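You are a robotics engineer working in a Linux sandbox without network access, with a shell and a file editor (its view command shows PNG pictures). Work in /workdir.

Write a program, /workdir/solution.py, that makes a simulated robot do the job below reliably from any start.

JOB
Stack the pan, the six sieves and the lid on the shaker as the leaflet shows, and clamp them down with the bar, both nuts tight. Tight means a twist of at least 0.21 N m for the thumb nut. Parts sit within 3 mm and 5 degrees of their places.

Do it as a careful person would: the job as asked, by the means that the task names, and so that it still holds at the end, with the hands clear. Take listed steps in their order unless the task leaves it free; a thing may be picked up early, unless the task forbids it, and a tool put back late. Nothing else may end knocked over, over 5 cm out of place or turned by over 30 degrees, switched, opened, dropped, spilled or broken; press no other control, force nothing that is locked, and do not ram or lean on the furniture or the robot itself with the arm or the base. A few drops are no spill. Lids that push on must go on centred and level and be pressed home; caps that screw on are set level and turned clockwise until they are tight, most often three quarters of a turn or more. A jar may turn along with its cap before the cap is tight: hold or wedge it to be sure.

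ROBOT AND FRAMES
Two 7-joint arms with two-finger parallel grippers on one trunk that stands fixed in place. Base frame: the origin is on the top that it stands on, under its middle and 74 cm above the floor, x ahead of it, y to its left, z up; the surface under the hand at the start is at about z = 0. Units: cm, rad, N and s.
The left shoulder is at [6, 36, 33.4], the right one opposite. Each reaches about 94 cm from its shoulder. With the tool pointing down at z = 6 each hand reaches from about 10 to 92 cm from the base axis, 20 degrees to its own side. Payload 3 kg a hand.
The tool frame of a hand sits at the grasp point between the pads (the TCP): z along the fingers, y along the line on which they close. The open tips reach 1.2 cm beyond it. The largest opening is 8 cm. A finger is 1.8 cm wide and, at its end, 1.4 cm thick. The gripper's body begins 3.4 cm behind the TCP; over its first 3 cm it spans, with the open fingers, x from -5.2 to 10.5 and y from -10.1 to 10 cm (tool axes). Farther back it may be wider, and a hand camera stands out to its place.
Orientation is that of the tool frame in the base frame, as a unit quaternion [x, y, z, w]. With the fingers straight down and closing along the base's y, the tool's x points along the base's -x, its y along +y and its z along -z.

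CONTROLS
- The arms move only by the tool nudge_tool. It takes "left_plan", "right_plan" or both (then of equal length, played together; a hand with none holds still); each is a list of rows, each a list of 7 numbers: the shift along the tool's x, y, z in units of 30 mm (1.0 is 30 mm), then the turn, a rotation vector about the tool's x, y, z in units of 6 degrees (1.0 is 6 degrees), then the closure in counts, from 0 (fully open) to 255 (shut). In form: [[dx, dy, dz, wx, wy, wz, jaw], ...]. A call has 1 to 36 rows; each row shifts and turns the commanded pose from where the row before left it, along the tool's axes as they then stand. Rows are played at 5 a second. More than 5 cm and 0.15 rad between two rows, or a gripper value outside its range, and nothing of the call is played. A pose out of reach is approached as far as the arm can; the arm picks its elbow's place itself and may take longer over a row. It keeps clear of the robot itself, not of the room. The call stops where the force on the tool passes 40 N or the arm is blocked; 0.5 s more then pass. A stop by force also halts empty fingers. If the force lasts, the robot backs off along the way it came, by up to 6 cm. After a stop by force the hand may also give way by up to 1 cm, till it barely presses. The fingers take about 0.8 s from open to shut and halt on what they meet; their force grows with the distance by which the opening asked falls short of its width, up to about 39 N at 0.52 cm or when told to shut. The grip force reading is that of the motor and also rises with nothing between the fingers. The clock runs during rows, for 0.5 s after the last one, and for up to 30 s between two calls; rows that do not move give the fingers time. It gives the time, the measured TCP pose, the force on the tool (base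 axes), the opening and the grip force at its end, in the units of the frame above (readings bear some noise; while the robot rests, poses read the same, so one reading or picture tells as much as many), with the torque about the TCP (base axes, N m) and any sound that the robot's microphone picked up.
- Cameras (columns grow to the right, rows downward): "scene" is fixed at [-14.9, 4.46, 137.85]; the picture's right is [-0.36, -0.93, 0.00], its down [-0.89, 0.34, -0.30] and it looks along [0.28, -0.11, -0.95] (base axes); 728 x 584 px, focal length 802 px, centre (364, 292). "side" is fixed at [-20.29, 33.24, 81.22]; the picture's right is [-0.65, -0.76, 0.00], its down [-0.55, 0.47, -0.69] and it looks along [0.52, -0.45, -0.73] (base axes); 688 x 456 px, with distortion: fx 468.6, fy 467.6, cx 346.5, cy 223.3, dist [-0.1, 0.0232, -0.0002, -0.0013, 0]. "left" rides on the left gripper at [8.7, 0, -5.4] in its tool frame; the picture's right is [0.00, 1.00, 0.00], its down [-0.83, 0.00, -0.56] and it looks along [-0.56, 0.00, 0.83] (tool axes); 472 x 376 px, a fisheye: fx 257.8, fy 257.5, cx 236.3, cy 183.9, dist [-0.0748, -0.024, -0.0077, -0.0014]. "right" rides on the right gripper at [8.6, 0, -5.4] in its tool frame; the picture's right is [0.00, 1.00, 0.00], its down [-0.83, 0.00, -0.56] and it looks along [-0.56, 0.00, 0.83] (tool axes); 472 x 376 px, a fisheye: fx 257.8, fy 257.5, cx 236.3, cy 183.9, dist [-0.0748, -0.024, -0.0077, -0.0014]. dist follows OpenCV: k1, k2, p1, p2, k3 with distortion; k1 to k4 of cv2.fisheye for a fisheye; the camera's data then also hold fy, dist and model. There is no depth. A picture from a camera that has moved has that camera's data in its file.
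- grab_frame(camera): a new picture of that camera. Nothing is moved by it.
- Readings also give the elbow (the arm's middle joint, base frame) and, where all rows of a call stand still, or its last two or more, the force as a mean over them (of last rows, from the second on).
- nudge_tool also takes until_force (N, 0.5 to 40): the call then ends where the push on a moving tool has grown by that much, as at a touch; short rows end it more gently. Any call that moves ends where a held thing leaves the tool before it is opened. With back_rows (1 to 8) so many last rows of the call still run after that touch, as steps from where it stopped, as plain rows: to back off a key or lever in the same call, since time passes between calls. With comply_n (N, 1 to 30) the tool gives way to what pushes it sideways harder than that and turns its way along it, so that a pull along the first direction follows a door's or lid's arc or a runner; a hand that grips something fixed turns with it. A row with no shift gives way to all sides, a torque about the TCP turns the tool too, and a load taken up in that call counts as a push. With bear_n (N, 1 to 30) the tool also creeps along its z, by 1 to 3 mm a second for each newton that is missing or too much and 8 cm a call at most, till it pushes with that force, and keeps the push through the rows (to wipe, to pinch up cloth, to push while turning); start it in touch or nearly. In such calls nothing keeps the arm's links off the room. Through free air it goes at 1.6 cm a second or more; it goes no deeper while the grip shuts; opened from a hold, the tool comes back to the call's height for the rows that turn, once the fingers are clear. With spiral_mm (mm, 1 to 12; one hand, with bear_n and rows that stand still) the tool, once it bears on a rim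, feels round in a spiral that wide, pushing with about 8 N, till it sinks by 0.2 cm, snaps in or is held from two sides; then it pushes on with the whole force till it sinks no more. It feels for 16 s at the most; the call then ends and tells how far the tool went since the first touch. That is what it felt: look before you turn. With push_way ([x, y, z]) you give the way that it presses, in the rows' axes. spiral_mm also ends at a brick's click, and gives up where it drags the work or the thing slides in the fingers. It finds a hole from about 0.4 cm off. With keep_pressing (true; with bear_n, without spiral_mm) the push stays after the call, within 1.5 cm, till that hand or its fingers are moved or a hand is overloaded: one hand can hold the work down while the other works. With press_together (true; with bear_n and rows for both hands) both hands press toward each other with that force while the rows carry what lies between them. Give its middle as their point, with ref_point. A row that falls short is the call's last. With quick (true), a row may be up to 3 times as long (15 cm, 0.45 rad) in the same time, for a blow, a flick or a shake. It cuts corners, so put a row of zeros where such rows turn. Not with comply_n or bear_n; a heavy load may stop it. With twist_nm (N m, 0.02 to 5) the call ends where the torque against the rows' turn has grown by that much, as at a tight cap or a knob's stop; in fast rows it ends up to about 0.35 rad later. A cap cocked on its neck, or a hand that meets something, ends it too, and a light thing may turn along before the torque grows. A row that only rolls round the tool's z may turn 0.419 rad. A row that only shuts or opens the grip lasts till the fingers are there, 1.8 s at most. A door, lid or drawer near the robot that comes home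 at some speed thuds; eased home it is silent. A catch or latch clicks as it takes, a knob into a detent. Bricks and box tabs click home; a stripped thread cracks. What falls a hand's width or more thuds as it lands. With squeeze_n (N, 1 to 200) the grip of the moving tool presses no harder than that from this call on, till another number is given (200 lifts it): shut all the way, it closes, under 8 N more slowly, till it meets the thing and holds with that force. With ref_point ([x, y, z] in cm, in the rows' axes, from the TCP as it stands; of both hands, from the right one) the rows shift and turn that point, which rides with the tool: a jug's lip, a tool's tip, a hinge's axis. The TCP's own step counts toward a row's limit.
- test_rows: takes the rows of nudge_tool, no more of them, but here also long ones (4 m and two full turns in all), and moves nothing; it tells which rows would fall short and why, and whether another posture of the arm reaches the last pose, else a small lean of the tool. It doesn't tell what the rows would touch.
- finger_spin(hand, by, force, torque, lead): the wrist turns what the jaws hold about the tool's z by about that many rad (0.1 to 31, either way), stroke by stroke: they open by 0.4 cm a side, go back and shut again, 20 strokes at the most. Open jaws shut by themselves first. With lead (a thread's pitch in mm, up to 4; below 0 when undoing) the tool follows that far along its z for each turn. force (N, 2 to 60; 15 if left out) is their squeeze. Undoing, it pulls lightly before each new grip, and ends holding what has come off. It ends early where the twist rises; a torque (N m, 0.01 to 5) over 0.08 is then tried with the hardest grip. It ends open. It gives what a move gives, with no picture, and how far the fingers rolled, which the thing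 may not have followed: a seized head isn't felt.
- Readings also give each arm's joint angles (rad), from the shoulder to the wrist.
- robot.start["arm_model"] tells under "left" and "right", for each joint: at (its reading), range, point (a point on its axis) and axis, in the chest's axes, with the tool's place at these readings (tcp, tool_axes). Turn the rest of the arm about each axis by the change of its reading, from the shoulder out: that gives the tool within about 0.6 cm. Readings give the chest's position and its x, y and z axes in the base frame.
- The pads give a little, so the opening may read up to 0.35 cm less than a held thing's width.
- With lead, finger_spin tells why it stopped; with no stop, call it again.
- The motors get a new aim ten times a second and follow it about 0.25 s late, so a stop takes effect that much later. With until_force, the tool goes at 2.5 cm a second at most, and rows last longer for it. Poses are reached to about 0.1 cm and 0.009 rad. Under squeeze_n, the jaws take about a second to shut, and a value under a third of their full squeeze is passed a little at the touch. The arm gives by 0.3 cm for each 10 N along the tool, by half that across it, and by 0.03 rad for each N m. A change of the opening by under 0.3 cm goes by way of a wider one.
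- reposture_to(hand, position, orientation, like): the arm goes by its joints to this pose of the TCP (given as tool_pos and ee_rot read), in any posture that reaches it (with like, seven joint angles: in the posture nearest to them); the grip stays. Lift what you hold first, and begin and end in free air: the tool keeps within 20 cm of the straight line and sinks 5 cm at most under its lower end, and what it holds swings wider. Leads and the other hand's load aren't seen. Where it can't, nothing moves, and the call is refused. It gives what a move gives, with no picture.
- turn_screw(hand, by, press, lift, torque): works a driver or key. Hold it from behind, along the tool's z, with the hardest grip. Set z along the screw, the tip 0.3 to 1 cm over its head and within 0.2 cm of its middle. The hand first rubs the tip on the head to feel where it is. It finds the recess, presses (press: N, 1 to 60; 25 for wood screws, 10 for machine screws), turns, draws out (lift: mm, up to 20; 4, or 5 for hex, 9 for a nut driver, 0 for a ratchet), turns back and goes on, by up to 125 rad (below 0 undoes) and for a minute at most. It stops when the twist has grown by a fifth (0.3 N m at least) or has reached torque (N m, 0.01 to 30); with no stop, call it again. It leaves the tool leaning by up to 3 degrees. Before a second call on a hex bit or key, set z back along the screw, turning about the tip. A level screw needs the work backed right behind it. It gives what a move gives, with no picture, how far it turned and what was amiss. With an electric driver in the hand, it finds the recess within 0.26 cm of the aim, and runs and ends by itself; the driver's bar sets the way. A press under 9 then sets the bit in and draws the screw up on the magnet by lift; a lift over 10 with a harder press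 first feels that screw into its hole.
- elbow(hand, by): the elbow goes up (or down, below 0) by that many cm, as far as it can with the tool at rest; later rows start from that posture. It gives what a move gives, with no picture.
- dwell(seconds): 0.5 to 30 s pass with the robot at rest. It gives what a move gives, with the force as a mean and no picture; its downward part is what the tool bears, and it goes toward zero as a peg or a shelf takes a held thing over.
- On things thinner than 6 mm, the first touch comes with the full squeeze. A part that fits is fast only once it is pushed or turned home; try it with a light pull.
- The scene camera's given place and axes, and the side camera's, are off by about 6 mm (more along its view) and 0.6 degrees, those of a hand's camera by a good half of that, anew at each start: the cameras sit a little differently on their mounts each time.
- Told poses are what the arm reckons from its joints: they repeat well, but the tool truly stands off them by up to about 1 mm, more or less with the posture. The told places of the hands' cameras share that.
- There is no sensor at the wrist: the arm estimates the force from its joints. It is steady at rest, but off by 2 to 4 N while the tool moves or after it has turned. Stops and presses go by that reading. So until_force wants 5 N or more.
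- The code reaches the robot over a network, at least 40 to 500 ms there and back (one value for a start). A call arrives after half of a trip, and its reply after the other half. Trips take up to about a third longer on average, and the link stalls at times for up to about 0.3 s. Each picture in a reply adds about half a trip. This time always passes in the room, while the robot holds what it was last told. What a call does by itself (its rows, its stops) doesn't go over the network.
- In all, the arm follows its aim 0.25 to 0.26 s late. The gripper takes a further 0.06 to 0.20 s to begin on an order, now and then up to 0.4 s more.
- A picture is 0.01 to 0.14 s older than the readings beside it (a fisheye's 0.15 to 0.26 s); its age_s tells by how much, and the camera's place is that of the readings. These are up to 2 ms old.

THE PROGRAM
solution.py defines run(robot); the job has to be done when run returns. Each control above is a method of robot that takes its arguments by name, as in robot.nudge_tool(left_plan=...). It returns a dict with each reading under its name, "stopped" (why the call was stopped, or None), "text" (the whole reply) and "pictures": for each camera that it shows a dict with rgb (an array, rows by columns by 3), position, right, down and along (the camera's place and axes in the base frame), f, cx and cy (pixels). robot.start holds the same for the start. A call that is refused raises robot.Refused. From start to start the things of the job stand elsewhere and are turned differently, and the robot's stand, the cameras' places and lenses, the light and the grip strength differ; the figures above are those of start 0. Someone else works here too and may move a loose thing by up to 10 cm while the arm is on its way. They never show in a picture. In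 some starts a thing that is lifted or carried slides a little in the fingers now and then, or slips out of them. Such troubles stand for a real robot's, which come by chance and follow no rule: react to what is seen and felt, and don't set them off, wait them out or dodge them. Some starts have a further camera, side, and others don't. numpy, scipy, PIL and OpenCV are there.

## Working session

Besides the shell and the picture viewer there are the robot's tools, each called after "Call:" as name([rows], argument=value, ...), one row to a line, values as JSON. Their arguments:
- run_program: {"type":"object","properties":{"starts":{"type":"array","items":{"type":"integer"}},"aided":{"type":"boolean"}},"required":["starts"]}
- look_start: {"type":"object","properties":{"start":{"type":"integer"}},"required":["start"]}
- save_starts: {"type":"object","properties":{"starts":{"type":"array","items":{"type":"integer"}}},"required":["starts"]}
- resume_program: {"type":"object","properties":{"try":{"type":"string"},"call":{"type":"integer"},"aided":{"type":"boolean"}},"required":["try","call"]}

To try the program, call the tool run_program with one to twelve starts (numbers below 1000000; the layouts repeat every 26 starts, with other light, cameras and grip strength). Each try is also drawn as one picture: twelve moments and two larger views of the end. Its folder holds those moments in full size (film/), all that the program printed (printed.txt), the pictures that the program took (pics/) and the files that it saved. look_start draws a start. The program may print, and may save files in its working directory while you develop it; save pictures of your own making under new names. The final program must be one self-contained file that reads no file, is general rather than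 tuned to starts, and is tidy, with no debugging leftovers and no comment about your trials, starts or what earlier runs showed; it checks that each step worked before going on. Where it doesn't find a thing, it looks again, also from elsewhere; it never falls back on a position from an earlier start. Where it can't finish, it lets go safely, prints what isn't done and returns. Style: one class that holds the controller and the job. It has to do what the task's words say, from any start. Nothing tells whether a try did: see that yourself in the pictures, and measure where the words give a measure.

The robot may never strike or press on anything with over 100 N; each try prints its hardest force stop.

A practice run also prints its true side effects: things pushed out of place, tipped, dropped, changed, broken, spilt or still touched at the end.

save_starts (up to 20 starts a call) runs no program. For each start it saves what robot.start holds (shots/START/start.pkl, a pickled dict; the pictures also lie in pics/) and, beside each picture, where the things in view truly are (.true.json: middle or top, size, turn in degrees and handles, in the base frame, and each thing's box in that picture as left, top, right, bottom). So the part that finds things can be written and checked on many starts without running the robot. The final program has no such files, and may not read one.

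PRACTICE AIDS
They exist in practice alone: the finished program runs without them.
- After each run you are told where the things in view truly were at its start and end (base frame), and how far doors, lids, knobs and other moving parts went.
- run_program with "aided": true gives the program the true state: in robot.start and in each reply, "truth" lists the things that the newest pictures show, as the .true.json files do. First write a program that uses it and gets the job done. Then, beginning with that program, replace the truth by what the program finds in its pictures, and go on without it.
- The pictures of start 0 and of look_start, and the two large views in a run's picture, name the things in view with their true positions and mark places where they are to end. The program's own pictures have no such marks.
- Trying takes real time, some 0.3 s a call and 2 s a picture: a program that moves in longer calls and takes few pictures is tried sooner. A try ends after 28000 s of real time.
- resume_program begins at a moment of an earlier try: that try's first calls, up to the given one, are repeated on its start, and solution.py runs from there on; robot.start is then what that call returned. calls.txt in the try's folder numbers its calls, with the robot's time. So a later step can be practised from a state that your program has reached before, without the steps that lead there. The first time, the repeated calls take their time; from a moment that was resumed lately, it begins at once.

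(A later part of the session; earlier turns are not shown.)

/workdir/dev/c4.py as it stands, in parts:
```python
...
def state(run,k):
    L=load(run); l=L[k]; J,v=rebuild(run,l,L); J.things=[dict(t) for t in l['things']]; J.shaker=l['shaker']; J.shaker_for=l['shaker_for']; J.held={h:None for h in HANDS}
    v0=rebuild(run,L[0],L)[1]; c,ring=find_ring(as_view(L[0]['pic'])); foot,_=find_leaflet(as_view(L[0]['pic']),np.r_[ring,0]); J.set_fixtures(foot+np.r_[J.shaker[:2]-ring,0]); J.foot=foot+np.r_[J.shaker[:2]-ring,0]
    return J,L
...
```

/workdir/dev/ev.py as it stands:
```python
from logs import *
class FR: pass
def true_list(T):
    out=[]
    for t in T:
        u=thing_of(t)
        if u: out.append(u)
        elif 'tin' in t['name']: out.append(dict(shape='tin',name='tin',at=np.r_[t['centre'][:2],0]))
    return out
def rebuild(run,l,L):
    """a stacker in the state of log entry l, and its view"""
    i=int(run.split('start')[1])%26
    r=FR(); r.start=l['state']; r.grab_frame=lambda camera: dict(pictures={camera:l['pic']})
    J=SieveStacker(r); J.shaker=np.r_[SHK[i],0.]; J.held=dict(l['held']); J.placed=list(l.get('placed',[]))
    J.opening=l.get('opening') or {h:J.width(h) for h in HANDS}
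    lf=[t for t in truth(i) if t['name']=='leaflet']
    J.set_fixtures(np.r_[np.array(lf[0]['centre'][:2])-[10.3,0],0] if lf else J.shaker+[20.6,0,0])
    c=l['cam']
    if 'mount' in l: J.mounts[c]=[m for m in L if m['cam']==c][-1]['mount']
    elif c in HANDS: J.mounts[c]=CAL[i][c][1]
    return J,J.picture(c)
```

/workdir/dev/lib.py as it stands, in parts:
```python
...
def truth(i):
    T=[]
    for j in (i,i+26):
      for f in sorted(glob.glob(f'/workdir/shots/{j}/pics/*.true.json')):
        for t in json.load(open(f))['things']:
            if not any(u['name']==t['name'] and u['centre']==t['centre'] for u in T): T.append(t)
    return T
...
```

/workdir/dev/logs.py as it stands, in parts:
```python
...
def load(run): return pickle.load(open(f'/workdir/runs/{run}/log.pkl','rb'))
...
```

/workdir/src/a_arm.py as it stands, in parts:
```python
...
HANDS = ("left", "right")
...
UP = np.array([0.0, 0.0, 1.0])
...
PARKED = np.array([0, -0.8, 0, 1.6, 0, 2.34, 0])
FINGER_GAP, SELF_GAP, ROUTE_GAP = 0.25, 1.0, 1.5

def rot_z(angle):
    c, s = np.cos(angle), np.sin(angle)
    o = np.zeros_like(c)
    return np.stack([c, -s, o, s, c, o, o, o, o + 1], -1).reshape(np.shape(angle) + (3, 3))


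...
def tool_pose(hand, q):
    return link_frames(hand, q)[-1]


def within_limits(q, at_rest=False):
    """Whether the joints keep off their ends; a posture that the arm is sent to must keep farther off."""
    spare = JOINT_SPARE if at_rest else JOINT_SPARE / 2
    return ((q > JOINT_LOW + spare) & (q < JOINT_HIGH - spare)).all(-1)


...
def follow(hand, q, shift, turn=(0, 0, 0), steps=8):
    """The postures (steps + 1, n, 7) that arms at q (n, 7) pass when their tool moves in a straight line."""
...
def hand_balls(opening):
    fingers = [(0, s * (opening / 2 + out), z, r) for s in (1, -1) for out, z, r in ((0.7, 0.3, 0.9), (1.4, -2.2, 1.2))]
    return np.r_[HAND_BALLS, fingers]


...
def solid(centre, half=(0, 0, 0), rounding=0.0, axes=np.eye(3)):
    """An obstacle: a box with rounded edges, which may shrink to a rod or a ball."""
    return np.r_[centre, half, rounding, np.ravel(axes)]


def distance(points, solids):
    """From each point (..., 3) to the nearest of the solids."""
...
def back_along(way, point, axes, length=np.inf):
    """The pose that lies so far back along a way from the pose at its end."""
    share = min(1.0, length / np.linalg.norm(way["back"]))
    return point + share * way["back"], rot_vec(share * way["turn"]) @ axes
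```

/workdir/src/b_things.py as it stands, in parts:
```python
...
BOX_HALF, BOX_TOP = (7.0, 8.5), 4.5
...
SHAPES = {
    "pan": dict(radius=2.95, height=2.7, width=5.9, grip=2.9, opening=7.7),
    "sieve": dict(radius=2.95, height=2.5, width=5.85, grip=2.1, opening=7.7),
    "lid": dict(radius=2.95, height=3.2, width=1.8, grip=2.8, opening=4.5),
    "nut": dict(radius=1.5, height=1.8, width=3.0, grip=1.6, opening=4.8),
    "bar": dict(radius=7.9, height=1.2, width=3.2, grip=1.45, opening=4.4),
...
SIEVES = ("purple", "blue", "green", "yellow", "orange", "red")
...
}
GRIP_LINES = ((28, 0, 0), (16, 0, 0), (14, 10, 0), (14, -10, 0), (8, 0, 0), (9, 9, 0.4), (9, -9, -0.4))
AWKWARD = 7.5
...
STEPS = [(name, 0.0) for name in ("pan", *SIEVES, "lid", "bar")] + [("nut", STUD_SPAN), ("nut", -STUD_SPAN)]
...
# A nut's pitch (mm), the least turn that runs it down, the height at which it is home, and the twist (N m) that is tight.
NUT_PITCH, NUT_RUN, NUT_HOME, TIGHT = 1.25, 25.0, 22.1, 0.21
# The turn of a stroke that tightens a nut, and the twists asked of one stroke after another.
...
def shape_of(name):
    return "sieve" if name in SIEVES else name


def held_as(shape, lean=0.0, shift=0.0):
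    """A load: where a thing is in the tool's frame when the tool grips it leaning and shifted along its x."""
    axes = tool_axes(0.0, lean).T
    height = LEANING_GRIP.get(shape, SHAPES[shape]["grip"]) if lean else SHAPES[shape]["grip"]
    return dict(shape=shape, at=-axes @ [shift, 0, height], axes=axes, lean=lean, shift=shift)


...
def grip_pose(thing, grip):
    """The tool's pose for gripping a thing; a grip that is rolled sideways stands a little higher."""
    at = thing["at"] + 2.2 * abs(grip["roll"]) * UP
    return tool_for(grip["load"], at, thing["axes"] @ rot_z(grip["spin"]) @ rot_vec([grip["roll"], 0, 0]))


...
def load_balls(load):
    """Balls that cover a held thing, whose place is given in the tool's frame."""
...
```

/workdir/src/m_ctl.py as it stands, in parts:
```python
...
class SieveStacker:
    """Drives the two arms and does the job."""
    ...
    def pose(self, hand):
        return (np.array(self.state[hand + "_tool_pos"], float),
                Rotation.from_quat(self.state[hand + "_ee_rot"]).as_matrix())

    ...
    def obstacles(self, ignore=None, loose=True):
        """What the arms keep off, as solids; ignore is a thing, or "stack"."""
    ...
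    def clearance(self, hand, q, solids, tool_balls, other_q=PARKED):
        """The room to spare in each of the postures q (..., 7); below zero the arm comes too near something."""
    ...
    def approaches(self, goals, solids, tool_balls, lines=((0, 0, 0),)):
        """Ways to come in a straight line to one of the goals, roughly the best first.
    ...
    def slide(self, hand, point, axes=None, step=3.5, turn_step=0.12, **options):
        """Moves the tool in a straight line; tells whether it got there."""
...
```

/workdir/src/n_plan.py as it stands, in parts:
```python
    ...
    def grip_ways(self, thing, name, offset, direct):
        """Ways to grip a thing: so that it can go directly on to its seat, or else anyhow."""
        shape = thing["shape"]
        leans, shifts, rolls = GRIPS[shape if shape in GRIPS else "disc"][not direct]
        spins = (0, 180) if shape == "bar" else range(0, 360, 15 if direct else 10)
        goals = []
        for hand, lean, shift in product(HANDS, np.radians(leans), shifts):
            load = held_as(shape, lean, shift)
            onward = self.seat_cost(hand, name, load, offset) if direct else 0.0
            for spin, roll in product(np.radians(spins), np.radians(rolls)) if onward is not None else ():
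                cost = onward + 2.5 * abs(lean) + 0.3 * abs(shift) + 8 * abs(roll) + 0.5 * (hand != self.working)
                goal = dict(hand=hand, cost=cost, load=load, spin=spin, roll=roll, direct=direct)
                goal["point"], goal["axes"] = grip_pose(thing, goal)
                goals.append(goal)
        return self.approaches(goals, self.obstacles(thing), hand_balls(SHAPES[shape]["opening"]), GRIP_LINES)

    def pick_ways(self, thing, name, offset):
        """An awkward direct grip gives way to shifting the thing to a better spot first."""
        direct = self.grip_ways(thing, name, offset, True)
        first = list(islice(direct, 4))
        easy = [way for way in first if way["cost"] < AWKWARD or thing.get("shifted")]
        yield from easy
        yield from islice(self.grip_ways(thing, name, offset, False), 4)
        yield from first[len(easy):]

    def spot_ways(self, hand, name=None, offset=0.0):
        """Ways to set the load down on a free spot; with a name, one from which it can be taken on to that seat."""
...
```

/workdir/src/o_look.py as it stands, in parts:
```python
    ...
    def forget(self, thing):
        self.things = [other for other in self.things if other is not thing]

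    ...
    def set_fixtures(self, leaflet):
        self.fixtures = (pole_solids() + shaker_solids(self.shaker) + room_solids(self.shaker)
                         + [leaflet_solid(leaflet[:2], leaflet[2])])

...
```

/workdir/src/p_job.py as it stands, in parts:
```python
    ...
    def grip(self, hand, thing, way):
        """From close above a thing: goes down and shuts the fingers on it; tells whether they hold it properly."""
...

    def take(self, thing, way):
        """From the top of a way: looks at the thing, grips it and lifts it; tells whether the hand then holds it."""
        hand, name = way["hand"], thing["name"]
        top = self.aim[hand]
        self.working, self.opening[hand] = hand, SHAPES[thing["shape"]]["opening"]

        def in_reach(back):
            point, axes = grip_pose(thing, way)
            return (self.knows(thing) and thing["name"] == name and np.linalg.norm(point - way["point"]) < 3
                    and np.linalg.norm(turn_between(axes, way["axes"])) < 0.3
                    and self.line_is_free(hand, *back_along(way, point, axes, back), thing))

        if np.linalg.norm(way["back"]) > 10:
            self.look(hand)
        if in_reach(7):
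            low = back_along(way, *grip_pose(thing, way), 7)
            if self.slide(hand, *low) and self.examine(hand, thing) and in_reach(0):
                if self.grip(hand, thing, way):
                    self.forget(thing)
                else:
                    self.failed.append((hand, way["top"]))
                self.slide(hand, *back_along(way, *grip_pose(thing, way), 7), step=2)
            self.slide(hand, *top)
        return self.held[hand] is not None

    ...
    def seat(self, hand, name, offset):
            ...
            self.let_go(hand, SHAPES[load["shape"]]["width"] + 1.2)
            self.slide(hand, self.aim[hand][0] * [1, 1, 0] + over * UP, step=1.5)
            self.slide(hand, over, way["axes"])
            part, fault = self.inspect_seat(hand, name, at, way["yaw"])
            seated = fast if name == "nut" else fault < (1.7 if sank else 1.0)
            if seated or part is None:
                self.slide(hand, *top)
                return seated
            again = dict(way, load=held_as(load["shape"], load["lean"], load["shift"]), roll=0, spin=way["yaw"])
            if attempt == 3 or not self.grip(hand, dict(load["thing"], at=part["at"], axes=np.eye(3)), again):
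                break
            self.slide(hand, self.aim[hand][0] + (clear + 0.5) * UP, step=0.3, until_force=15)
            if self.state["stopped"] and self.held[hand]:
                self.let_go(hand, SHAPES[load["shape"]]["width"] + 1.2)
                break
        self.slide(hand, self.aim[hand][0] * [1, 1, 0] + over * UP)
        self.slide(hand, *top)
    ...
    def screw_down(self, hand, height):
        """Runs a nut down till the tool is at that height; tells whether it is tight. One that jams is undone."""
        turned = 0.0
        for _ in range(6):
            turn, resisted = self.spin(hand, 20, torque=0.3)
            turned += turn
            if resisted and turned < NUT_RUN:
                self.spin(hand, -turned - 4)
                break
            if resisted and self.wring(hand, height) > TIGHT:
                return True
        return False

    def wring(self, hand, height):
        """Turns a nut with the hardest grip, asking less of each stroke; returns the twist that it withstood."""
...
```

```bash
cd /workdir/dev; python c4.py; ls ../runs/030_start17 ../runs/030_start17/film; grep -n "FIND\|REACH\|NOTAKE" ../runs/030_start17/moves.txt | tail -20
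```

```text
[30.94 -3.54  0.  ] [49.44 -3.54 -0.04] [('tin', array([ 65. , -48.5,   0. ]), 0, np.float64(0.55)), ('nut', array([ 33.45, -14.14,   0.  ]), 0, np.float64(0.22)), ('rest', array([43., 19.,  0.]), 90, np.float64(0.16))]
0.25 22 0 100 0 solid [30.9 -3.5  0.   1.  10.   0.8] ball [0.  3.1 0.3 0.9]
0.22 30 0 100 0 solid [30.9 -3.5  0.   1.  10.   0.8] ball [0.  3.1 0.3 0.9]
0.19 -55 0 280 0 solid [30.9 -3.5  0.   1.  10.   0.8] ball [ 0.  -3.1  0.3  0.9]
0.05 22 0 110 0 solid [30.9 -3.5  0.   7.   8.5  4.5] ball [ 0.  -3.1  0.3  0.9]
0.02 30 0 110 0 solid [30.9 -3.5  0.   7.   8.5  4.5] ball [ 0.  -3.1  0.3  0.9]
-0.07 -55 0 290 0 solid [30.9 -3.5  0.   7.   8.5  4.5] ball [0.  3.1 0.3 0.9]
-0.18 -55 0 270 0 solid [30.9 -3.5  0.   1.  10.   0.8] ball [ 0.  -3.1  0.3  0.9]
-0.19 22 0 90 0 solid [30.9 -3.5  0.   1.  10.   0.8] ball [0.  3.1 0.3 0.9]
-0.2 30 0 90 0 solid [30.9 -3.5  0.   1.  10.   0.8] ball [0.  3.1 0.3 0.9]
-0.27 -55 0 250 0 solid [30.9 -3.5  0.   1.  10.   0.8] ball [ 0.  -3.1  0.3  0.9]
[30.96 16.52 -0.  ] [51.46 15.02  0.07] [('tin', array([ 64.5 , -28.25,   0.  ]), 0, np.float64(0.78)), ('nut', array([ 48.49, -17.42,   0.  ]), 0, np.float64(0.41)), ('nut', array([ 24.87, -21.75,   0.  ]), 0, 0.6), ('bar', array([43.48, 16.13, -0.13]), 103, np.float64(0.24)), ('rest', array([42., 40.,  0.]), 90, np.float64(0.35))]
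0.54 -30 6.4 180 9 solid [69.2 16.3  7.4 10.  21.  16.4] ball [ 0.   8.6 -5.2  1.9]
0.54 30 -6.4 0 -9 solid [69.2 16.3  7.4 10.  21.  16.4] ball [ 0.  -8.6 -5.2  1.9]
-0.02 -45 4.800000000000001 180 9 solid [31.  16.5  0.   7.   8.5  4.5] ball [ 0.   -6.45 -5.2   1.9 ]
-0.13 0 -6.4 180 -9 solid [69.2 16.3  7.4 10.  21.  16.4] ball [ 0.   8.6 -5.2  1.9]
-0.13 0 6.4 0 9 solid [69.2 16.3  7.4 10.  21.  16.4] ball [ 0.  -8.6 -5.2  1.9]
-0.18 -45 6.4 180 9 solid [69.2 16.3  7.4 10.  21.  16.4] ball [ 0.   8.6 -5.2  1.9]
-0.19 -15 6.4 0 9 solid [31.  16.5  0.   7.   8.5  4.5] ball [ 0.   3.6 -2.2  1.2]
-0.19 15 -6.4 180 -9 solid [31.  16.5  0.   7.   8.5  4.5] ball [ 0.  -3.6 -2.2  1.2]
-0.24 -15 4.800000000000001 0 9 solid [69.2 16.3  7.4 10.  21.  16.4] ball [ 0.  -8.6 -5.2  1.9]
-0.24 15 -4.800000000000001 180 -9 solid [69.2 16.3  7.4 10.  21.  16.4] ball [ 0.   8.6 -5.2  1.9]
../runs/030_start17:
calls.txt
film
film.png
log.pkl
moves.txt
pics
printed.txt
solution.py

../runs/030_start17/film:
00_0s.png
01_21s.png
02_46s.png
03_112s.png
04_144s.png
05_182s.png
06_229s.png
07_289s.png
08_360s.png
09_493s.png
10_710s.png
11_818s.png
376:REACH fetch ('right', array([ 50.13, -30.74,   1.6 ]), 'lean', 0, True, array([ 0.,  0., 28.]), np.float64(3.9)) cpu 0.2
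390:REACH seat ('right', array([30.93,  2.67, 24.52]), 'lean', None, None, array([0.  , 0.  , 6.48]), np.float64(1.5)) cpu 0.1
423:FIND nut nut[ 33.5 -14.1] {} None
424:REACH fetch None cpu 0.1
425:!! NOREACH fetch 278
426:FIND nut nut[ 33.5 -14.1] {} 3
427:REACH fetch None cpu 0.1
428:!! NOREACH fetch 278
437:REACH look_at ('left', array([ 23.8 , -12.27,  30.  ]), 'lean', None, None, array([0., 0., 0.]), np.float64(4.7)) cpu 0.1
442:REACH look_at ('right', array([ 41.8 , -24.81,  30.  ]), 'lean', None, None, array([0., 0., 0.]), np.float64(4.0)) cpu 0.2
446:REACH look_at ('right', array([ 46.67, -29.4 ,  30.  ]), 'lean', None, None, array([0., 0., 0.]), np.float64(3.7)) cpu 0.1
450:REACH look_at ('right', array([23.8 ,  5.19, 30.  ]), 'lean', None, None, array([0., 0., 0.]), np.float64(4.1)) cpu 0.1
454:REACH look_at ('right', array([43.48, 11.46, 30.  ]), 'lean', None, None, array([0., 0., 0.]), np.float64(4.0)) cpu 0.1
458:REACH look_at ('right', array([52.94, -1.08, 30.  ]), 'lean', None, None, array([0., 0., 0.]), np.float64(3.9)) cpu 0.1
464:REACH look_at ('left', array([ 23.8 , -37.27,  30.  ]), 'lean', None, None, array([0., 0., 0.]), np.float64(4.7)) cpu 0.1
470:REACH look_at ('right', array([ 37.21, -54.4 ,  30.  ]), 'lean', None, None, array([0., 0., 0.]), np.float64(4.1)) cpu 0.2
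474:REACH look_at ('right', array([ 42.08, -49.81,  30.  ]), 'lean', None, None, array([0., 0., 0.]), np.float64(3.7)) cpu 0.1
479:REACH look_at ('right', array([23.8 , 30.19, 30.  ]), 'lean', None, None, array([0., 0., 0.]), np.float64(4.1)) cpu 0.1
483:REACH look_at ('right', array([37.21, 25.6 , 30.  ]), 'lean', None, None, array([0., 0., 0.]), np.float64(3.8)) cpu 0.1
487:REACH look_at ('right', array([46.67, 25.6 , 30.  ]), 'lean', None, None, array([0., 0., 0.]), np.float64(3.8)) cpu 0.1
```

Call:
look_start(start=17)

```text
clock: 0.0
left_tool_pos: [60.02, 27.93, 45.41]
left_ee_rot: [0.001, 1.0, 0.0, 0.0]
left_force: [0.0, 0.0, 0.0]
left_moment: [0.0, 0.0, 0.0]
left_width: 8.01
left_grip_force: 0.0
left_joint angles: [0.066, -0.054, 0.08, 1.819, 0.003, 1.377, 0.143]
left_elbow: [12.5, 34.89, 65.4]
right_tool_pos: [53.57, -25.74, 43.44]
right_ee_rot: [-0.001, 1.0, 0.0, 0.0]
right_force: [0.0, 0.0, 0.0]
right_moment: [0.0, 0.0, 0.0]
right_width: 8.01
right_grip_force: 0.0
right_joint angles: [0.096, -0.237, 0.105, 2.066, 0.024, 1.311, 0.19]
right_elbow: [6.4, -35.11, 66.0]
chest position: [0.02, -0.02, 33.41]
chest axes: [[1.0, 0.0, 0.0], [0.0, 1.0, 0.0], [0.0, 0.0, 1.0]]
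pictures: runs/031_start17/pics/000_scene.png, runs/031_start17/pics/000_right.png, runs/031_start17/pics/000_left.png, runs/031_start17/pics/000_side.png
```

View /workdir/runs/031_start17/pics/000_scene.png

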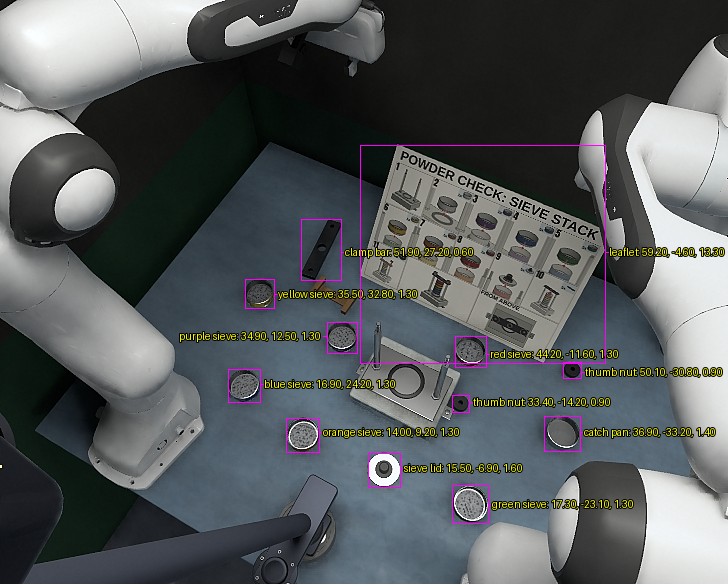

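```bash
cd /workdir/dev; cat > c5.py <<'E'
from ev import *
for run in ('030_start17','030_start18'):
    L=load(run)
    print(run,[(k,l['cam'],l['tag']) for k,l in enumerate(L)][-32:])
for i in (17,18):
    print(i)
    for t in truth(i): print('  ',t['name'],t['centre'],t.get('size'),t.get('yaw'))
E
python c5.py
```

```text
030_start17 [(38, 'right', 'inspect_seat'), (39, 'right', 'take'), (40, 'right', 'examine'), (41, 'right', 'seat'), (42, 'right', 'inspect_seat'), (43, 'left', 'take'), (44, 'left', 'examine'), (45, 'left', 'seat'), (46, 'left', 'inspect_seat'), (47, 'left', 'take'), (48, 'left', 'examine'), (49, 'left', 'seat'), (50, 'left', 'inspect_seat'), (51, 'right', 'take'), (52, 'right', 'examine'), (53, 'right', 'seat'), (54, 'right', 'inspect_seat'), (55, 'scene', 'searches'), (56, 'left', 'searches'), (57, 'right', 'searches'), (58, 'left', 'look_at'), (59, 'right', 'look_at'), (60, 'right', 'look_at'), (61, 'right', 'look_at'), (62, 'right', 'look_at'), (63, 'right', 'look_at'), (64, 'left', 'look_at'), (65, 'right', 'look_at'), (66, 'right', 'look_at'), (67, 'right', 'look_at'), (68, 'right', 'look_at'), (69, 'right', 'look_at')]
030_start18 [(46, 'left', 'searches'), (47, 'right', 'searches'), (48, 'left', 'look_at'), (49, 'left', 'take'), (50, 'left', 'examine'), (51, 'left', 'seat'), (52, 'left', 'inspect_seat'), (53, 'right', 'take'), (54, 'right', 'examine'), (55, 'right', 'seat'), (56, 'right', 'inspect_seat'), (57, 'right', 'take'), (58, 'right', 'examine'), (59, 'right', 'seat'), (60, 'right', 'inspect_seat'), (61, 'left', 'take'), (62, 'left', 'examine'), (63, 'scene', 'searches'), (64, 'left', 'searches'), (65, 'right', 'searches'), (66, 'left', 'look_at'), (67, 'left', 'look_at'), (68, 'left', 'look_at'), (69, 'right', 'look_at'), (70, 'left',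 'look_at'), (71, 'left', 'look_at'), (72, 'left', 'look_at'), (73, 'left', 'look_at'), (74, 'left', 'look_at'), (75, 'right', 'look_at'), (76, 'left', 'look_at'), (77, 'left', 'look_at')]
17
   catch pan [36.9, -33.2, 1.4] [5.9, 5.9, 2.7] 106.0
   purple sieve [34.9, 12.5, 1.3] [5.9, 5.9, 2.5] 34.0
   blue sieve [16.9, 24.2, 1.3] [5.9, 5.9, 2.5] 37.0
   green sieve [17.3, -23.1, 1.3] [5.9, 5.9, 2.5] 15.0
   yellow sieve [35.5, 32.8, 1.3] [5.9, 5.9, 2.5] -126.0
   orange sieve [14.0, 9.2, 1.3] [5.9, 5.9, 2.5] -7.0
   red sieve [44.2, -11.6, 1.3] [5.9, 5.9, 2.5] -98.0
   sieve lid [15.5, -6.9, 1.6] [5.9, 5.9, 3.2] -111.0
   clamp bar [51.9, 27.2, 0.6] [15.4, 3.2, 1.2] 7.0
   thumb nut [33.4, -14.2, 0.9] [3.0, 3.0, 1.8] -112.0
   thumb nut [50.1, -30.8, 0.9] [3.0, 3.0, 1.8] -120.0
   leaflet [59.2, -4.6, 13.3] [42.0, 19.3, 26.5] -91.0
   bar rest [42.9, 19.2, 0.7] [9.2, 5.0, 1.4] -94.0
18
   catch pan [21.3, -1.7, 1.4] [5.9, 5.9, 2.7] -115.0
   purple sieve [29.3, 35.8, 1.3] [5.9, 5.9, 2.5] -97.0
   blue sieve [16.4, 19.5, 1.3] [5.9, 5.9, 2.5] -149.0
   green sieve [20.6, -11.4, 1.3] [5.9, 5.9, 2.5] 75.0
   yellow sieve [50.8, 49.4, 1.3] [5.9, 5.9, 2.5] -85.0
   orange sieve [27.3, 50.5, 1.3] [5.9, 5.9, 2.5] 129.0
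   red sieve [35.0, 1.7, 1.3] [5.9, 5.9, 2.5] 34.0
   sieve lid [37.9, -10.1, 1.6] [5.9, 5.9, 3.2] -44.0
   clamp bar [43.5, 15.9, 0.6] [15.4, 3.2, 1.2] -77.0
   thumb nut [48.6, -17.6, 0.9] [3.0, 3.0, 1.8] 62.0
   thumb nut [25.1, -21.8, 0.9] [3.0, 3.0, 1.8] -19.0
   leaflet [61.2, 16.2, 13.3] [42.0, 19.3, 26.5] -86.0
   iron powder tin [65.0, -28.5, 4.5] [7.4, 7.4, 9.0] -96.0
   bar rest [43.0, 40.0, 0.7] [9.2, 5.0, 1.4] -90.0
```

```bash
cd /workdir/dev; cat > c6.py <<'E'
from ev import *
rows={}
for i in range(26):
    T=truth(i); th=true_list(T); sh=np.r_[SHK[i],0.]
    lf=[t for t in T if t['name']=='leaflet']
    yaw=np.radians(lf[0]['yaw']+90); foot=np.array(lf[0]['centre'][:2])-9.65*rot_z(yaw)[:2,0]
    box=[solid(np.r_[sh[:2],0],(*BOX_HALF,BOX_TOP))]; leaf=[solid(np.r_[foot,0]+rot_z(yaw)[:,0]*10,(10,21,5),0,rot_z(yaw))]
    def pts_(t):
        if t['shape'] in('bar','rest'):
            h=(7.7,1.6) if t['shape']=='bar' else (4.6,2.5)
            P=np.array([(x*h[0],y*h[1],0) for x in np.linspace(-1,1,15) for y in(-1,0,1)]); return t['at']*[1,1,0]+P@t['axes'].T
        return t['at']*[1,1,0]+SHAPES[t['shape']]['radius']*rot_z(np.linspace(0,6.28,40))[:,:,0]
    print(i,'leaf',(foot-sh[:2]).round(1),round(np.degrees(yaw)),len(th),[ (t['shape'],(t['at'][:2]-sh[:2]).round(1).tolist(),round(np.degrees(np.arctan2(t['axes'][1,0],t['axes'][0,0])))) for t in th if t['shape'] in('bar','rest')])
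    for t in th:
        P=pts_(t); o=min(np.linalg.norm(P[:,None]-pts_(u),axis=2).min() for u in th if u is not t)
        rows.setdefault('disc' if t['shape'] in('sieve','pan','lid') else t['shape'],[]).append((distance(P,box).min(),distance(P,leaf).min(),o,*(t['at'][:2]-sh[:2]),*t['at'][:2]))
for k,v in rows.items():
    v=np.array(v); print(k,len(v))
    for j,n in enumerate(('box','leaf','other')): print('   ',n,np.sort(v[:,j])[:12])
    print('    rel',v[:,3:5].min(0),v[:,3:5].max(0),'abs',v[:,5:].min(0),v[:,5:].max(0))
E
python c6.py
```

```text
0 leaf [21.3  0.9] -1 13 [('bar', [8.6, 15.4], -14), ('rest', [12.0, 23.5], -90)]
1 leaf [21.2  0. ] 0 12 [('bar', [-18.3, 2.7], -70)]
2 leaf [21.2  2. ] 0 13 [('bar', [10.7, 11.8], -174), ('rest', [12.0, 23.5], -90)]
3 leaf [20.9 -8.2] 3 12 [('bar', [10.8, 39.2], 151), ('rest', [12.0, 23.5], -90)]
4 leaf [21.2  0. ] 0 13 [('bar', [18.7, 32.6], -7), ('rest', [12.0, 23.5], -90)]
5 leaf [21.1  2.8] -1 12 [('bar', [15.5, 9.7], -88), ('rest', [13.8, 16.0], -98)]
6 leaf [21.2  0. ] 0 13 [('bar', [7.9, 33.4], -25), ('rest', [12.0, 26.8], -89)]
7 leaf [21.2  0. ] 0 12 [('bar', [14.5, 29.5], 81), ('rest', [12.0, 24.2], -91)]
8 leaf [20.2  0.5] 0 13 [('bar', [4.0, 20.9], 142), ('rest', [-3.0, 27.3], -53)]
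9 leaf [19.9  3.1] -2 11 [('bar', [13.2, 31.5], -9)]
10 leaf [21.2  0. ] 0 12 [('bar', [21.6, 32.5], 67)]
11 leaf [21.6 -1.2] 0 14 [('bar', [0.1, 15.4], 163), ('rest', [12.0, 23.5], -90)]
12 leaf [21.2  0. ] 0 12 [('bar', [2.6, 28.6], 175), ('rest', [12.0, 23.5], -90)]
13 leaf [21.4 -2. ] -1 12 [('bar', [17.4, 18.9], -89), ('rest', [12.0, 23.5], -90)]
14 leaf [19.2  8.4] 3 13 [('bar', [3.5, 37.7], 164), ('rest', [12.0, 23.5], -90)]Traceback (most recent call last):
  File "/workdir/dev/c6.py", line 6, in <module>
    yaw=np.radians(lf[0]['yaw']+90); foot=np.array(lf[0]['centre'][:2])-9.65*rot_z(yaw)[:2,0]
                   ~~^^^
IndexError: list index out of range
```

```bash
cd /workdir/dev; sed -i "s/    lf=\[t for t in T if t\['name'\]=='leaflet'\]/    lf=[t for t in T if t['name']=='leaflet'] or [dict(yaw=-90,centre=[sh[0]+30.85,sh[1],0])]/" c6.py; python c6.py | tail -n +16
```

```text
15 leaf [21.2  0. ] 0 13 [('bar', [3.7, 19.5], 116)]
16 leaf [20.5  5. ] 2 13 [('bar', [-3.7, 37.8], 154), ('rest', [12.0, 23.5], -90)]
17 leaf [18.6 -0.9] -1 12 [('bar', [20.9, 30.7], 7), ('rest', [11.9, 22.7], -94)]
18 leaf [20.6 -1. ] 4 13 [('bar', [12.5, -0.6], -77), ('rest', [12.0, 23.5], -90)]
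19 leaf [19.6 -3.2] 2 13 [('bar', [24.0, 29.8], -21), ('rest', [12.0, 23.5], -90)]
20 leaf [21.3 -5.1] 1 12 [('bar', [9.1, 22.4], -54), ('rest', [9.1, 22.4], -54)]
21 leaf [21.8  0.9] -1 11 [('bar', [12.1, 29.4], 125)]
22 leaf [21.2  0. ] 0 11 [('bar', [18.7, 35.1], 46)]
23 leaf [21.2 -7.4] 0 12 [('bar', [12.5, 20.9], -94), ('rest', [12.5, 20.9], -94)]
24 leaf [20.1 -5.8] 0 13 [('bar', [14.3, 24.0], -82), ('rest', [14.3, 24.0], -82)]
25 leaf [20.8  1.8] 0 11 [('bar', [2.3, 40.2], -88)]
disc 208
    box [0.5  0.7  0.95 1.15 1.16 1.25 1.46 1.6  2.26 2.43 2.55 2.66]
    leaf [2.28 2.8  2.9  3.2  3.2  3.21 3.39 3.4  3.42 3.51 3.56 3.67]
    other [2.44 2.44 2.51 2.66 2.73 2.78 2.93 2.93 3.17 3.22 3.28 3.42]
    rel [-27.1 -40.5] [24.5 42.1] abs [  3.9 -46.8] [55.5 80.6]
bar 26
    box [ 0.9   2.21  3.12  3.38  5.48  5.89  6.73  6.94  7.16  8.59  9.33 10.23]
    leaf [2.45 2.72 3.39 3.67 3.97 4.59 4.8  5.04 5.24 6.08 6.41 7.38]
    other [0.   0.   0.   0.13 0.14 0.21 0.27 0.33 1.19 1.21 2.01 3.39]
    rel [-18.3  -0.6] [24.  40.2] abs [12.7  3.3] [55.  66.6]
nut 52
    box [0.7  0.7  2.27 2.3  3.38 3.8  3.9  4.6  5.2  5.2  5.25 5.3 ]
    leaf [3.05 3.08 3.86 3.9  4.08 4.26 4.3  4.35 5.13 5.13 5.58 5.84]
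    other [2.7  2.7  2.78 3.17 3.28 3.36 3.42 3.44 3.57 4.24 4.26 4.34]
    rel [-24.5 -38.8] [26.3  5.1] abs [  6.5 -47.3] [57.3 44.3]
rest 19
    box [ 4.94  8.42  9.14 10.01 10.7  10.7  10.7  10.7  10.7  10.7  10.7  10.7 ]
    leaf [3.63 4.44 4.47 4.61 4.69 5.23 5.29 6.75 6.75 6.75 6.79 6.81]
    other [0.   0.   0.   0.13 0.14 0.21 0.27 0.33 1.19 1.21 2.01 3.22]
    rel [-3. 16.] [14.3 27.3] abs [28.  12.5] [45.3 40. ]
tin 16
    box [41.51 41.51 41.51 41.51 41.51 41.51 41.51 41.51 41.51 41.51 41.51 41.51]
    leaf [14.3  17.34 18.9  19.96 20.1  20.1  20.1  20.1  20.1  20.6  20.75 22.1 ]
    other [ 2.76  2.76  2.76  2.76  8.91 12.83 14.3  15.29 16.96 17.04 18.54 20.1 ]
    rel [ 34.  -55.5] [ 35. -45.] abs [ 65. -59.] [66.   1.5]
```

```bash
cd /workdir/dev; cat > mc.py <<'E'
from ev import *
def pts_(t):
    if t['shape'] in('bar','rest'):
        h=(7.7,1.6) if t['shape']=='bar' else (4.6,2.5)
        P=np.array([(x*h[0],y*h[1],0) for x in np.linspace(-1,1,15) for y in(-1,0,1)]); return t['at']*[1,1,0]+P@t['axes'].T
    return t['at']*[1,1,0]+SHAPES[t['shape']]['radius']*rot_z(np.linspace(0,6.28,30))[:,:,0]
def stacker(sh,leaf):
    st={}
    for h in HANDS:
        p,a=tool_pose(h,PARKED); st.update({h+'_joint angles':PARKED,h+'_tool_pos':p,h+'_ee_rot':Rotation.from_matrix(a).as_quat(),h+'_width':8})
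    r=FR(); r.start=st; J=SieveStacker(r); J.shaker=np.r_[sh,0.]; J.set_fixtures(np.array(leaf)); return J
def layout(seed,tight=True):
    g=np.random.default_rng(seed); sh=np.array(SHK[g.integers(26)],float)
    leaf=np.r_[sh+[g.uniform(18.6,21.6),g.uniform(-8,8)],g.uniform(-.04,.07)]
    J=stacker(sh,leaf)
    box=[solid(np.r_[sh,0],(*BOX_HALF,BOX_TOP)),solid(np.r_[sh,0],(1,10,1))]; lf=[solid(np.r_[leaf[:2],0]+rot_z(leaf[2])[:,0]*10,(10,21,5),0,rot_z(leaf[2]))]
    T=[dict(shape='rest',name='rest',at=np.r_[sh+[12,23.5],0],axes=rot_z(np.pi/2))]
    for n in ['bar','nut','nut','pan',*SIEVES,'lid']:
        for _ in range(10000):
            lo,hi=([-18,-15],[24,40]) if n=='bar' else ([-24,-40],[25,8]) if n=='nut' else ([-25,-40],[24,42])
            t=dict(shape=shape_of(n),name=n,at=np.r_[sh+g.uniform(lo,hi),0],axes=rot_z(g.uniform(0,6.28)*(n=='bar')),votes={},blur=.1,sightings=5)
            P=pts_(t)
            if t['at'][0]<10 or not -47<t['at'][1]<75 or min(np.hypot(*(t['at'][:2]-[6,y])) for y in(36,-36))<19 or np.hypot(*t['at'][:2])<13: continue
            if distance(P,box).min()>.5 and distance(P,lf).min()>2.3 and min(np.linalg.norm(P[:,None]-pts_(u),axis=2).min() for u in T)>2.4: break
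        T.append(t)
    J.things=T; return J
def trial(seed):
    J=layout(seed); out=[]
    for name,off in STEPS:
        t=[t for t in J.things if t['name']==name][0]
        w=next(J.pick_ways(t,name,off),None)
        if w is None: out.append((seed,name,(t['at'][:2]-J.shaker[:2]).round(1).tolist(),round(np.degrees(np.arctan2(t['axes'][1,0],t['axes'][0,0]))),J.shaker[:2].tolist()))
        J.forget(t); J.placed.append(name)
    return out
if __name__=='__main__':
    from multiprocessing import Pool
    a,b=map(int,sys.argv[1:3]); t0=time.time()
    with Pool(2) as p: R=p.map(trial,range(a,b),1)
    for r in R:
        for x in r: print(x)
    print(sum(map(bool,R)),'of',len(R),time.time()-t0)
E
OMP_NUM_THREADS=1 OPENBLAS_NUM_THREADS=1 timeout 560 python mc.py 0 150
```

```text
(27, 'bar', [13.6, -0.2], -76, [31.0, -8.5])
1 of 150 313.92381286621094
```

```bash
cd /workdir/dev; cat > mc2.py <<'E'
from mc import *
def tight(seed,n):
    g=np.random.default_rng(seed); sh=np.array(SHK[g.integers(26)],float)
    leaf=np.r_[sh+[g.uniform(18.6,21.6),g.uniform(-8,8)],g.uniform(-.04,.07)]
    J=stacker(sh,leaf)
    box=[solid(np.r_[sh,0],(*BOX_HALF,BOX_TOP)),solid(np.r_[sh,0],(1,10,1))]; lf=[solid(np.r_[leaf[:2],0]+rot_z(leaf[2])[:,0]*10,(10,21,5),0,rot_z(leaf[2]))]
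    while True:
        t=dict(shape=shape_of(n),name=n,at=np.r_[sh+g.uniform([-20,-22],[20,22]),0],axes=rot_z(g.uniform(0,6.28)*(n=='bar')),votes={},blur=.1,sightings=5)
        P=pts_(t); d=distance(P,box).min(); e=distance(P,lf).min()
        if d>0.1 and e>0.5 and (d<2.5 or e<2.5 and g.random()<.4) and min(np.hypot(*(t['at'][:2]-[6,y])) for y in(36,-36))>17: break
    J.things=[t]; J.placed=[s for s,_ in STEPS[:[s for s,_ in STEPS].index(n)]]
    return J,t,d,e
def trial(a):
    seed,n=a; J,t,d,e=tight(seed,n)
    w=next(J.pick_ways(t,n,6.2*(n=='nut')),None)
    return n,w and (w.get('drag') is not None and 'drag' or 'grip'),seed,(t['at'][:2]-J.shaker[:2]).round(1).tolist(),round(np.degrees(np.arctan2(t['axes'][1,0],t['axes'][0,0]))),round(float(d),1),round(float(e),1)
if __name__=='__main__':
    from multiprocessing import Pool
    N=int(sys.argv[1]); t0=time.time()
    for n in sys.argv[2:]:
        with Pool(2) as p: R=p.map(trial,[(s,n) for s in range(N)],1)
        for r in R:
            if r[1] is None: print(r)
        print(n,sum(r[1] is None for r in R),'fail',sum(r[1]=='drag' for r in R),'drag of',len(R),round(time.time()-t0))
E
OMP_NUM_THREADS=1 OPENBLAS_NUM_THREADS=1 timeout 570 python mc2.py 100 nut bar pan red lid
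```

```text
('nut', None, 3, [3.5, 10.5], 0, 0.5, 14.2)
('nut', None, 17, [4.5, 10.4], 0, 0.4, 13.1)
('nut', None, 24, [8.6, -5.7], 0, 0.1, 9.8)
('nut', None, 40, [4.8, -10.2], 0, 0.2, 13.8)
('nut', None, 58, [-3.1, -10.5], 0, 0.5, 22.7)
('nut', None, 82, [-3.7, 10.4], 0, 0.4, 22.3)
nut 6 fail 0 drag of 100 11
('bar', None, 0, [12.4, 2.7], 104, 2.3, 3.7)
('bar', None, 14, [16.9, -6.8], -88, 8.1, 1.5)
('bar', None, 31, [14.8, 17.6], 80, 5.3, 1.0)
('bar', None, 46, [11.0, 0.5], -91, 2.3, 5.8)
('bar', None, 47, [11.7, 2.4], -64, 0.1, 4.3)
('bar', None, 64, [17.1, -7.0], 90, 8.5, 1.5)
('bar', None, 72, [10.9, 0.8], -77, 0.6, 4.4)
('bar', None, 96, [-11.1, -1.9], -85, 1.9, 29.8)
('bar', None, 99, [17.4, -5.4], -81, 7.7, 1.0)
bar 9 fail 0 drag of 100 37
pan 0 fail 0 drag of 100 51
red 0 fail 0 drag of 100 63
lid 0 fail 0 drag of 100 78
```

```bash
cd /workdir/dev; cat > mkres.py <<'E'
"""python mkres.py RUN K : writes dev/res.py, which restores the state of log entry K; prints the call to resume at"""
from c4 import *
import base64
run,k=sys.argv[1],int(sys.argv[2]); J,L=state(run,k); l=L[k]
mounts={c:([m['mount'] for m in L if m['cam']==c] or [np.zeros(6)])[-1] for c in ('left','right','scene')}
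mounts['scene']=([m['mount'] for m in L[1:] if m['cam']=='scene'] or [np.zeros(6)])[-1]
S=dict(shaker=J.shaker,shaker_for=J.shaker_for,fixtures=J.fixtures,things=J.things,placed=J.placed,mounts=mounts,opening=l['opening'])
open('res.py','w').write(f'''
import base64
def PREP(J):
    global STEPS
    J.__dict__.update(pickle.loads(base64.b64decode({base64.b64encode(pickle.dumps(S))!r})))
    J.locate_shaker=lambda:None; done=len(J.placed); inst=J.install; cnt=[0]
    def install(n,o):
        cnt[0]+=1
        if cnt[0]>done: inst(n,o)
    J.install=install
''')
print(l['call'],l['tag'],J.placed,l['held'])
E
python mkres.py 030_start18 63; python mkres.py 030_start17 55; grep -n "PIC 6[0-3]" ../runs/030_start18/moves.txt; sed -n '270,282p' ../runs/030_start17/calls.txt | cut -c1-150; cat ../runs/030_start18/printed.txt | head -30
```

```text
272 searches ['pan', 'purple', 'blue', 'green', 'yellow', 'orange', 'red', 'lid'] {'left': None, 'right': None}
280 searches ['pan', 'purple', 'blue', 'green', 'yellow', 'orange', 'red', 'lid', 'bar', 'nut'] {'left': None, 'right': None}
416:263 PIC 60 right inspect_seat
426:267 PIC 61 left take
429:269 PIC 62 left examine
439:272 PIC 63 scene searches
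270 716.9 s nudge_tool
271 719.5 s nudge_tool
272 721.0 s nudge_tool
273 722.2 s nudge_tool
274 724.1 s nudge_tool
275 725.5 s nudge_tool
276 725.8 s grab_frame
277 727.3 s nudge_tool
278 730.7 s reposture_to
279 731.1 s grab_frame
280 733.0 s grab_frame
281 735.1 s grab_frame
282 740.3 s reposture_to
NOTAKE pan 46; NOTAKE pan 48; FELT 77 5 True [ 0.1  -0.22 -0.02]
DROP 131 nudge [21.59, -7.36, 7.75]
The sieve slipped out of the right hand.
NOTAKE green 132; DROP 194 nudge [35.01, 48.38, 10.11]
The sieve slipped out of the left hand.
NOTAKE orange 194; NOREACH fetch 264
NOTAKE bar 270; NOREACH fetch 270
Stopped: the bar was not found within reach. Not done: bar, nut, nut.
clock 553 calls 310 pics 78 cpu 128
```

```bash
cd /workdir; cp -r src src_bak1; python - <<'E'
import re
def sub(f,a,b):
    s=open(f).read(); assert s.count(a)==1,(f,a,s.count(a)); open(f,'w').write(s.replace(a,b))
sub('src/b_things.py','''    """The tool's pose for gripping a thing; a grip that is rolled sideways stands a little higher."""
    at = thing["at"] + 2.2 * abs(grip["roll"]) * UP
''','''    """The tool's pose for a grip on a thing."""
    at = thing["at"] + grip["lift"] * UP
''')
sub('src/b_things.py','''GRIP_LINES =''','''# The shifts along a flat thing at which the shut fingers may press on it to drag it out of a corner.
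DRAGS = {"nut": (0,), "bar": (3.5, -3.5)}
GRIP_LINES =''')
sub('src/n_plan.py','''                goal = dict(hand=hand, cost=cost, load=load, spin=spin, roll=roll, direct=direct)
''','''                goal = dict(hand=hand, cost=cost, load=load, spin=spin, roll=roll, lift=2.2 * abs(roll), direct=direct,
                            opening=SHAPES[shape]["opening"])
''')
sub('src/n_plan.py','''    def pick_ways(self, thing, name, offset):
        """An awkward direct grip gives way to shifting the thing to a better spot first."""
''','''    def drag_ways(self, thing, name, offset):
        """Ways to press the shut fingers on a flat thing and to pull it along the bench to where it can be gripped."""
        shape, solids, body, goals = thing["shape"], self.obstacles(thing), load_balls(thing), []
        for hand, lean, shift, spin in product(HANDS, (0, -0.25, 0.25), DRAGS.get(shape, ()), np.radians(range(0, 360, 15))):
            load = held_as(shape, lean)
            lift = SHAPES[shape]["height"] + FINGER_TIP + load["at"] @ load["axes"][:, 2]
            load["at"] = load["at"] - shift * load["axes"] @ rot_z(-spin)[:, 0]
            goal = dict(hand=hand, cost=5 * abs(lean), load=load, spin=spin, roll=0, lift=lift, direct=False, opening=0)
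            goal["point"], goal["axes"] = grip_pose(thing, goal)
            goals.append(goal)
        ways = list(islice(self.approaches(goals, solids, hand_balls(0), GRIP_LINES), 60)) if goals else []
        for length, yaw in product((6, 12, 18), np.radians(range(0, 360, 30))) if ways else ():
            pull = length * (thing["axes"] @ rot_z(yaw))[:, 0] * [1, 1, 0]
            room = (distance(body[:, :3] + np.linspace(0, 1, 12)[:, None, None] * pull, solids) - body[:, 3]).min(1)
            if room.min() < min(room[0], 0.5) - 0.05 or room[-1] < 2:
                continue
            easy = next(self.grip_ways(dict(thing, at=thing["at"] + pull), name, offset, True), None)
            for way in ways if easy else ():
                hand = way["hand"]
                path = follow(hand, follow(hand, way["top"][None], -way["back"], -way["turn"])[-1], pull)
                if within_limits(path).all() and self.clearance(hand, path, solids, hand_balls(0)).min() > 0:
                    yield dict(way, pull=pull)
                    break

    def pick_ways(self, thing, name, offset):
        """An awkward direct grip gives way to shifting the thing to a better spot first; dragging it comes last."""
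''')
sub('src/n_plan.py','''        yield from first[len(easy):]
''','''        yield from first[len(easy):]
        yield from self.drag_ways(thing, name, offset)
''')
sub('src/a_arm.py','''FINGER_GAP, SELF_GAP''','''FINGER_TIP = 1.2
FINGER_GAP, SELF_GAP''')
sub('src/p_job.py','''        self.working, self.opening[hand] = hand, SHAPES[thing["shape"]]["opening"]
''','''        self.working, self.opening[hand] = hand, way["opening"]
''')
sub('src/p_job.py','''                if self.grip(hand, thing, way):
                    self.forget(thing)
                else:
                    self.failed.append((hand, way["top"]))
                self.slide(hand, *back_along(way, *grip_pose(thing, way), 7), step=2)
''','''                low = back_along(way, *grip_pose(thing, way), 7)
                if "pull" in way:
                    self.drag(hand, thing, way)
                elif self.grip(hand, thing, way):
                    self.forget(thing)
                else:
                    self.failed.append((hand, way["top"]))
                self.slide(hand, *low, step=2)
''')
sub('src/p_job.py','''    def take(self, thing, way):
''','''    def drag(self, hand, thing, way):
        """From close above a thing: presses on its top, pulls it along and comes back a little higher."""
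        point, axes = grip_pose(thing, way)
        self.slide(hand, *back_along(way, point, axes, 2))
        self.slide(hand, point - UP, axes, step=0.15, until_force=6)
        self.slide(hand, self.aim[hand][0] + way["pull"], step=0.55, bear_n=8)
        thing["at"] = thing["at"] + (self.pose(hand)[0] - point) * [1, 1, 0]
        self.slide(hand, self.pose(hand)[0] + 1.5 * UP)
        self.slide(hand, point + 1.5 * UP)

    def take(self, thing, way):
''')
sub('src/p_job.py','''roll=0, spin=way["yaw"])''','''roll=0, lift=0, spin=way["yaw"])''')
sub('src/p_job.py','''            if resisted and self.wring(hand, height) > TIGHT:''','''            if (resisted or turned > NUT_OVERRUN) and self.wring(hand, height) > TIGHT:''')
sub('src/b_things.py','''NUT_PITCH, NUT_RUN, NUT_HOME, TIGHT = 1.25, 25.0, 22.1, 0.21''','''NUT_PITCH, NUT_RUN, NUT_OVERRUN, NUT_HOME, TIGHT = 1.25, 25.0, 45.0, 22.1, 0.21''')
E
grep -h "NUT" runs/0{22,24,29,30}_*/printed.txt | sed 's/.*NUT/NUT/' | sort | uniq -c | sort -rn | head -40
cd dev; sed -i "s/w.get('drag') is not None/'pull' in w/" mc2.py;  OMP_NUM_THREADS=1 OPENBLAS_NUM_THREADS=1 timeout 570 python mc2.py 100 nut bar
```

```text
      3 NUT True [17, 17, 4] [0.5]
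      1 NUT True [20, 20, 3] [0.5]
      1 NUT True [20, 20, 10, 16, 1] [0.5]
      1 NUT True [20, 19] [0.5]
      1 NUT True [20, 19] [0.4]
      1 NUT True [20, 16, 8] [0.55, 0.58]
      1 NUT True [20, 16, 7] [0.45]
      1 NUT True [20, 16, 3] [0.71, 0.55]
      1 NUT True [20, 16, 3] [0.5]
      1 NUT True [20, 16, 2] [0.5]
      1 NUT True [20, 16, 2] [0.01, 0.26, 0.35, 0.31]
      1 NUT True [20, 16, 10] [0.51, 0.5]
      1 NUT True [19, 19] [0.5]
      1 NUT True [19, 19, 4] [0.5]
      1 NUT True [19, 19, 3] [0.5]
      1 NUT True [19, 19, 1] [0.5]
      1 NUT True [19, 19, 17, 1] [0.5]
      1 NUT True [19, 18] [0.5]
      1 NUT True [19, 16, 7] [0.48, 0.5]
      1 NUT True [19, 16, 6] [0.5]
      1 NUT True [19, 16, 4] [0.5]
      1 NUT True [19, 16, 2] [0.51, 0.62]
      1 NUT True [19, 16, 11, 1] [0.23, 0.24, 0.32, 0.23, 0.18, 0.19, 0.29, 0.3]
      1 NUT True [18, 18, 6] [0.5]
      1 NUT True [18, 16, 8] [0.25, 0.22, 0.25, 0.22, 0.26, 0.29]
      1 NUT True [18, 16, 7] [0.5]
      1 NUT True [18, 16, 5] [0.5]
      1 NUT True [18, 16, 5] [0.44, 0.39]
      1 NUT True [18, 16, 4] [0.5]
      1 NUT True [18, 16, 15, 5] [0.5]
      1 NUT True [17, 17, 5] [0.5]
      1 NUT True [17, 17, 3] [0.5]
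      1 NUT True [17, 16, 9] [0.45]
      1 NUT True [17, 16, 8] [0.33, 0.27]
      1 NUT True [17, 16, 7] [0.86, 0.68]
      1 NUT True [17, 16, 7] [0.5]
      1 NUT True [17, 16, 7] [0.52, 0.48]
      1 NUT True [17, 16, 5] [0.44, 0.46]
      1 NUT True [17, 16, 5] [0.42, 0.46]
      1 NUT True [17, 16, 5] [0.25, 0.2, 0.25, 0.21, 0.28, 0.19, 0.36, 0.23]
('nut', None, 3, [3.5, 10.5], 0, 0.5, 14.2)
('nut', None, 40, [4.8, -10.2], 0, 0.2, 13.8)
('nut', None, 58, [-3.1, -10.5], 0, 0.5, 22.7)
('nut', None, 82, [-3.7, 10.4], 0, 0.4, 22.3)
nut 4 fail 2 drag of 100 10
('bar', None, 0, [12.4, 2.7], 104, 2.3, 3.7)
('bar', None, 72, [10.9, 0.8], -77, 0.6, 4.4)
bar 2 fail 7 drag of 100 30
```

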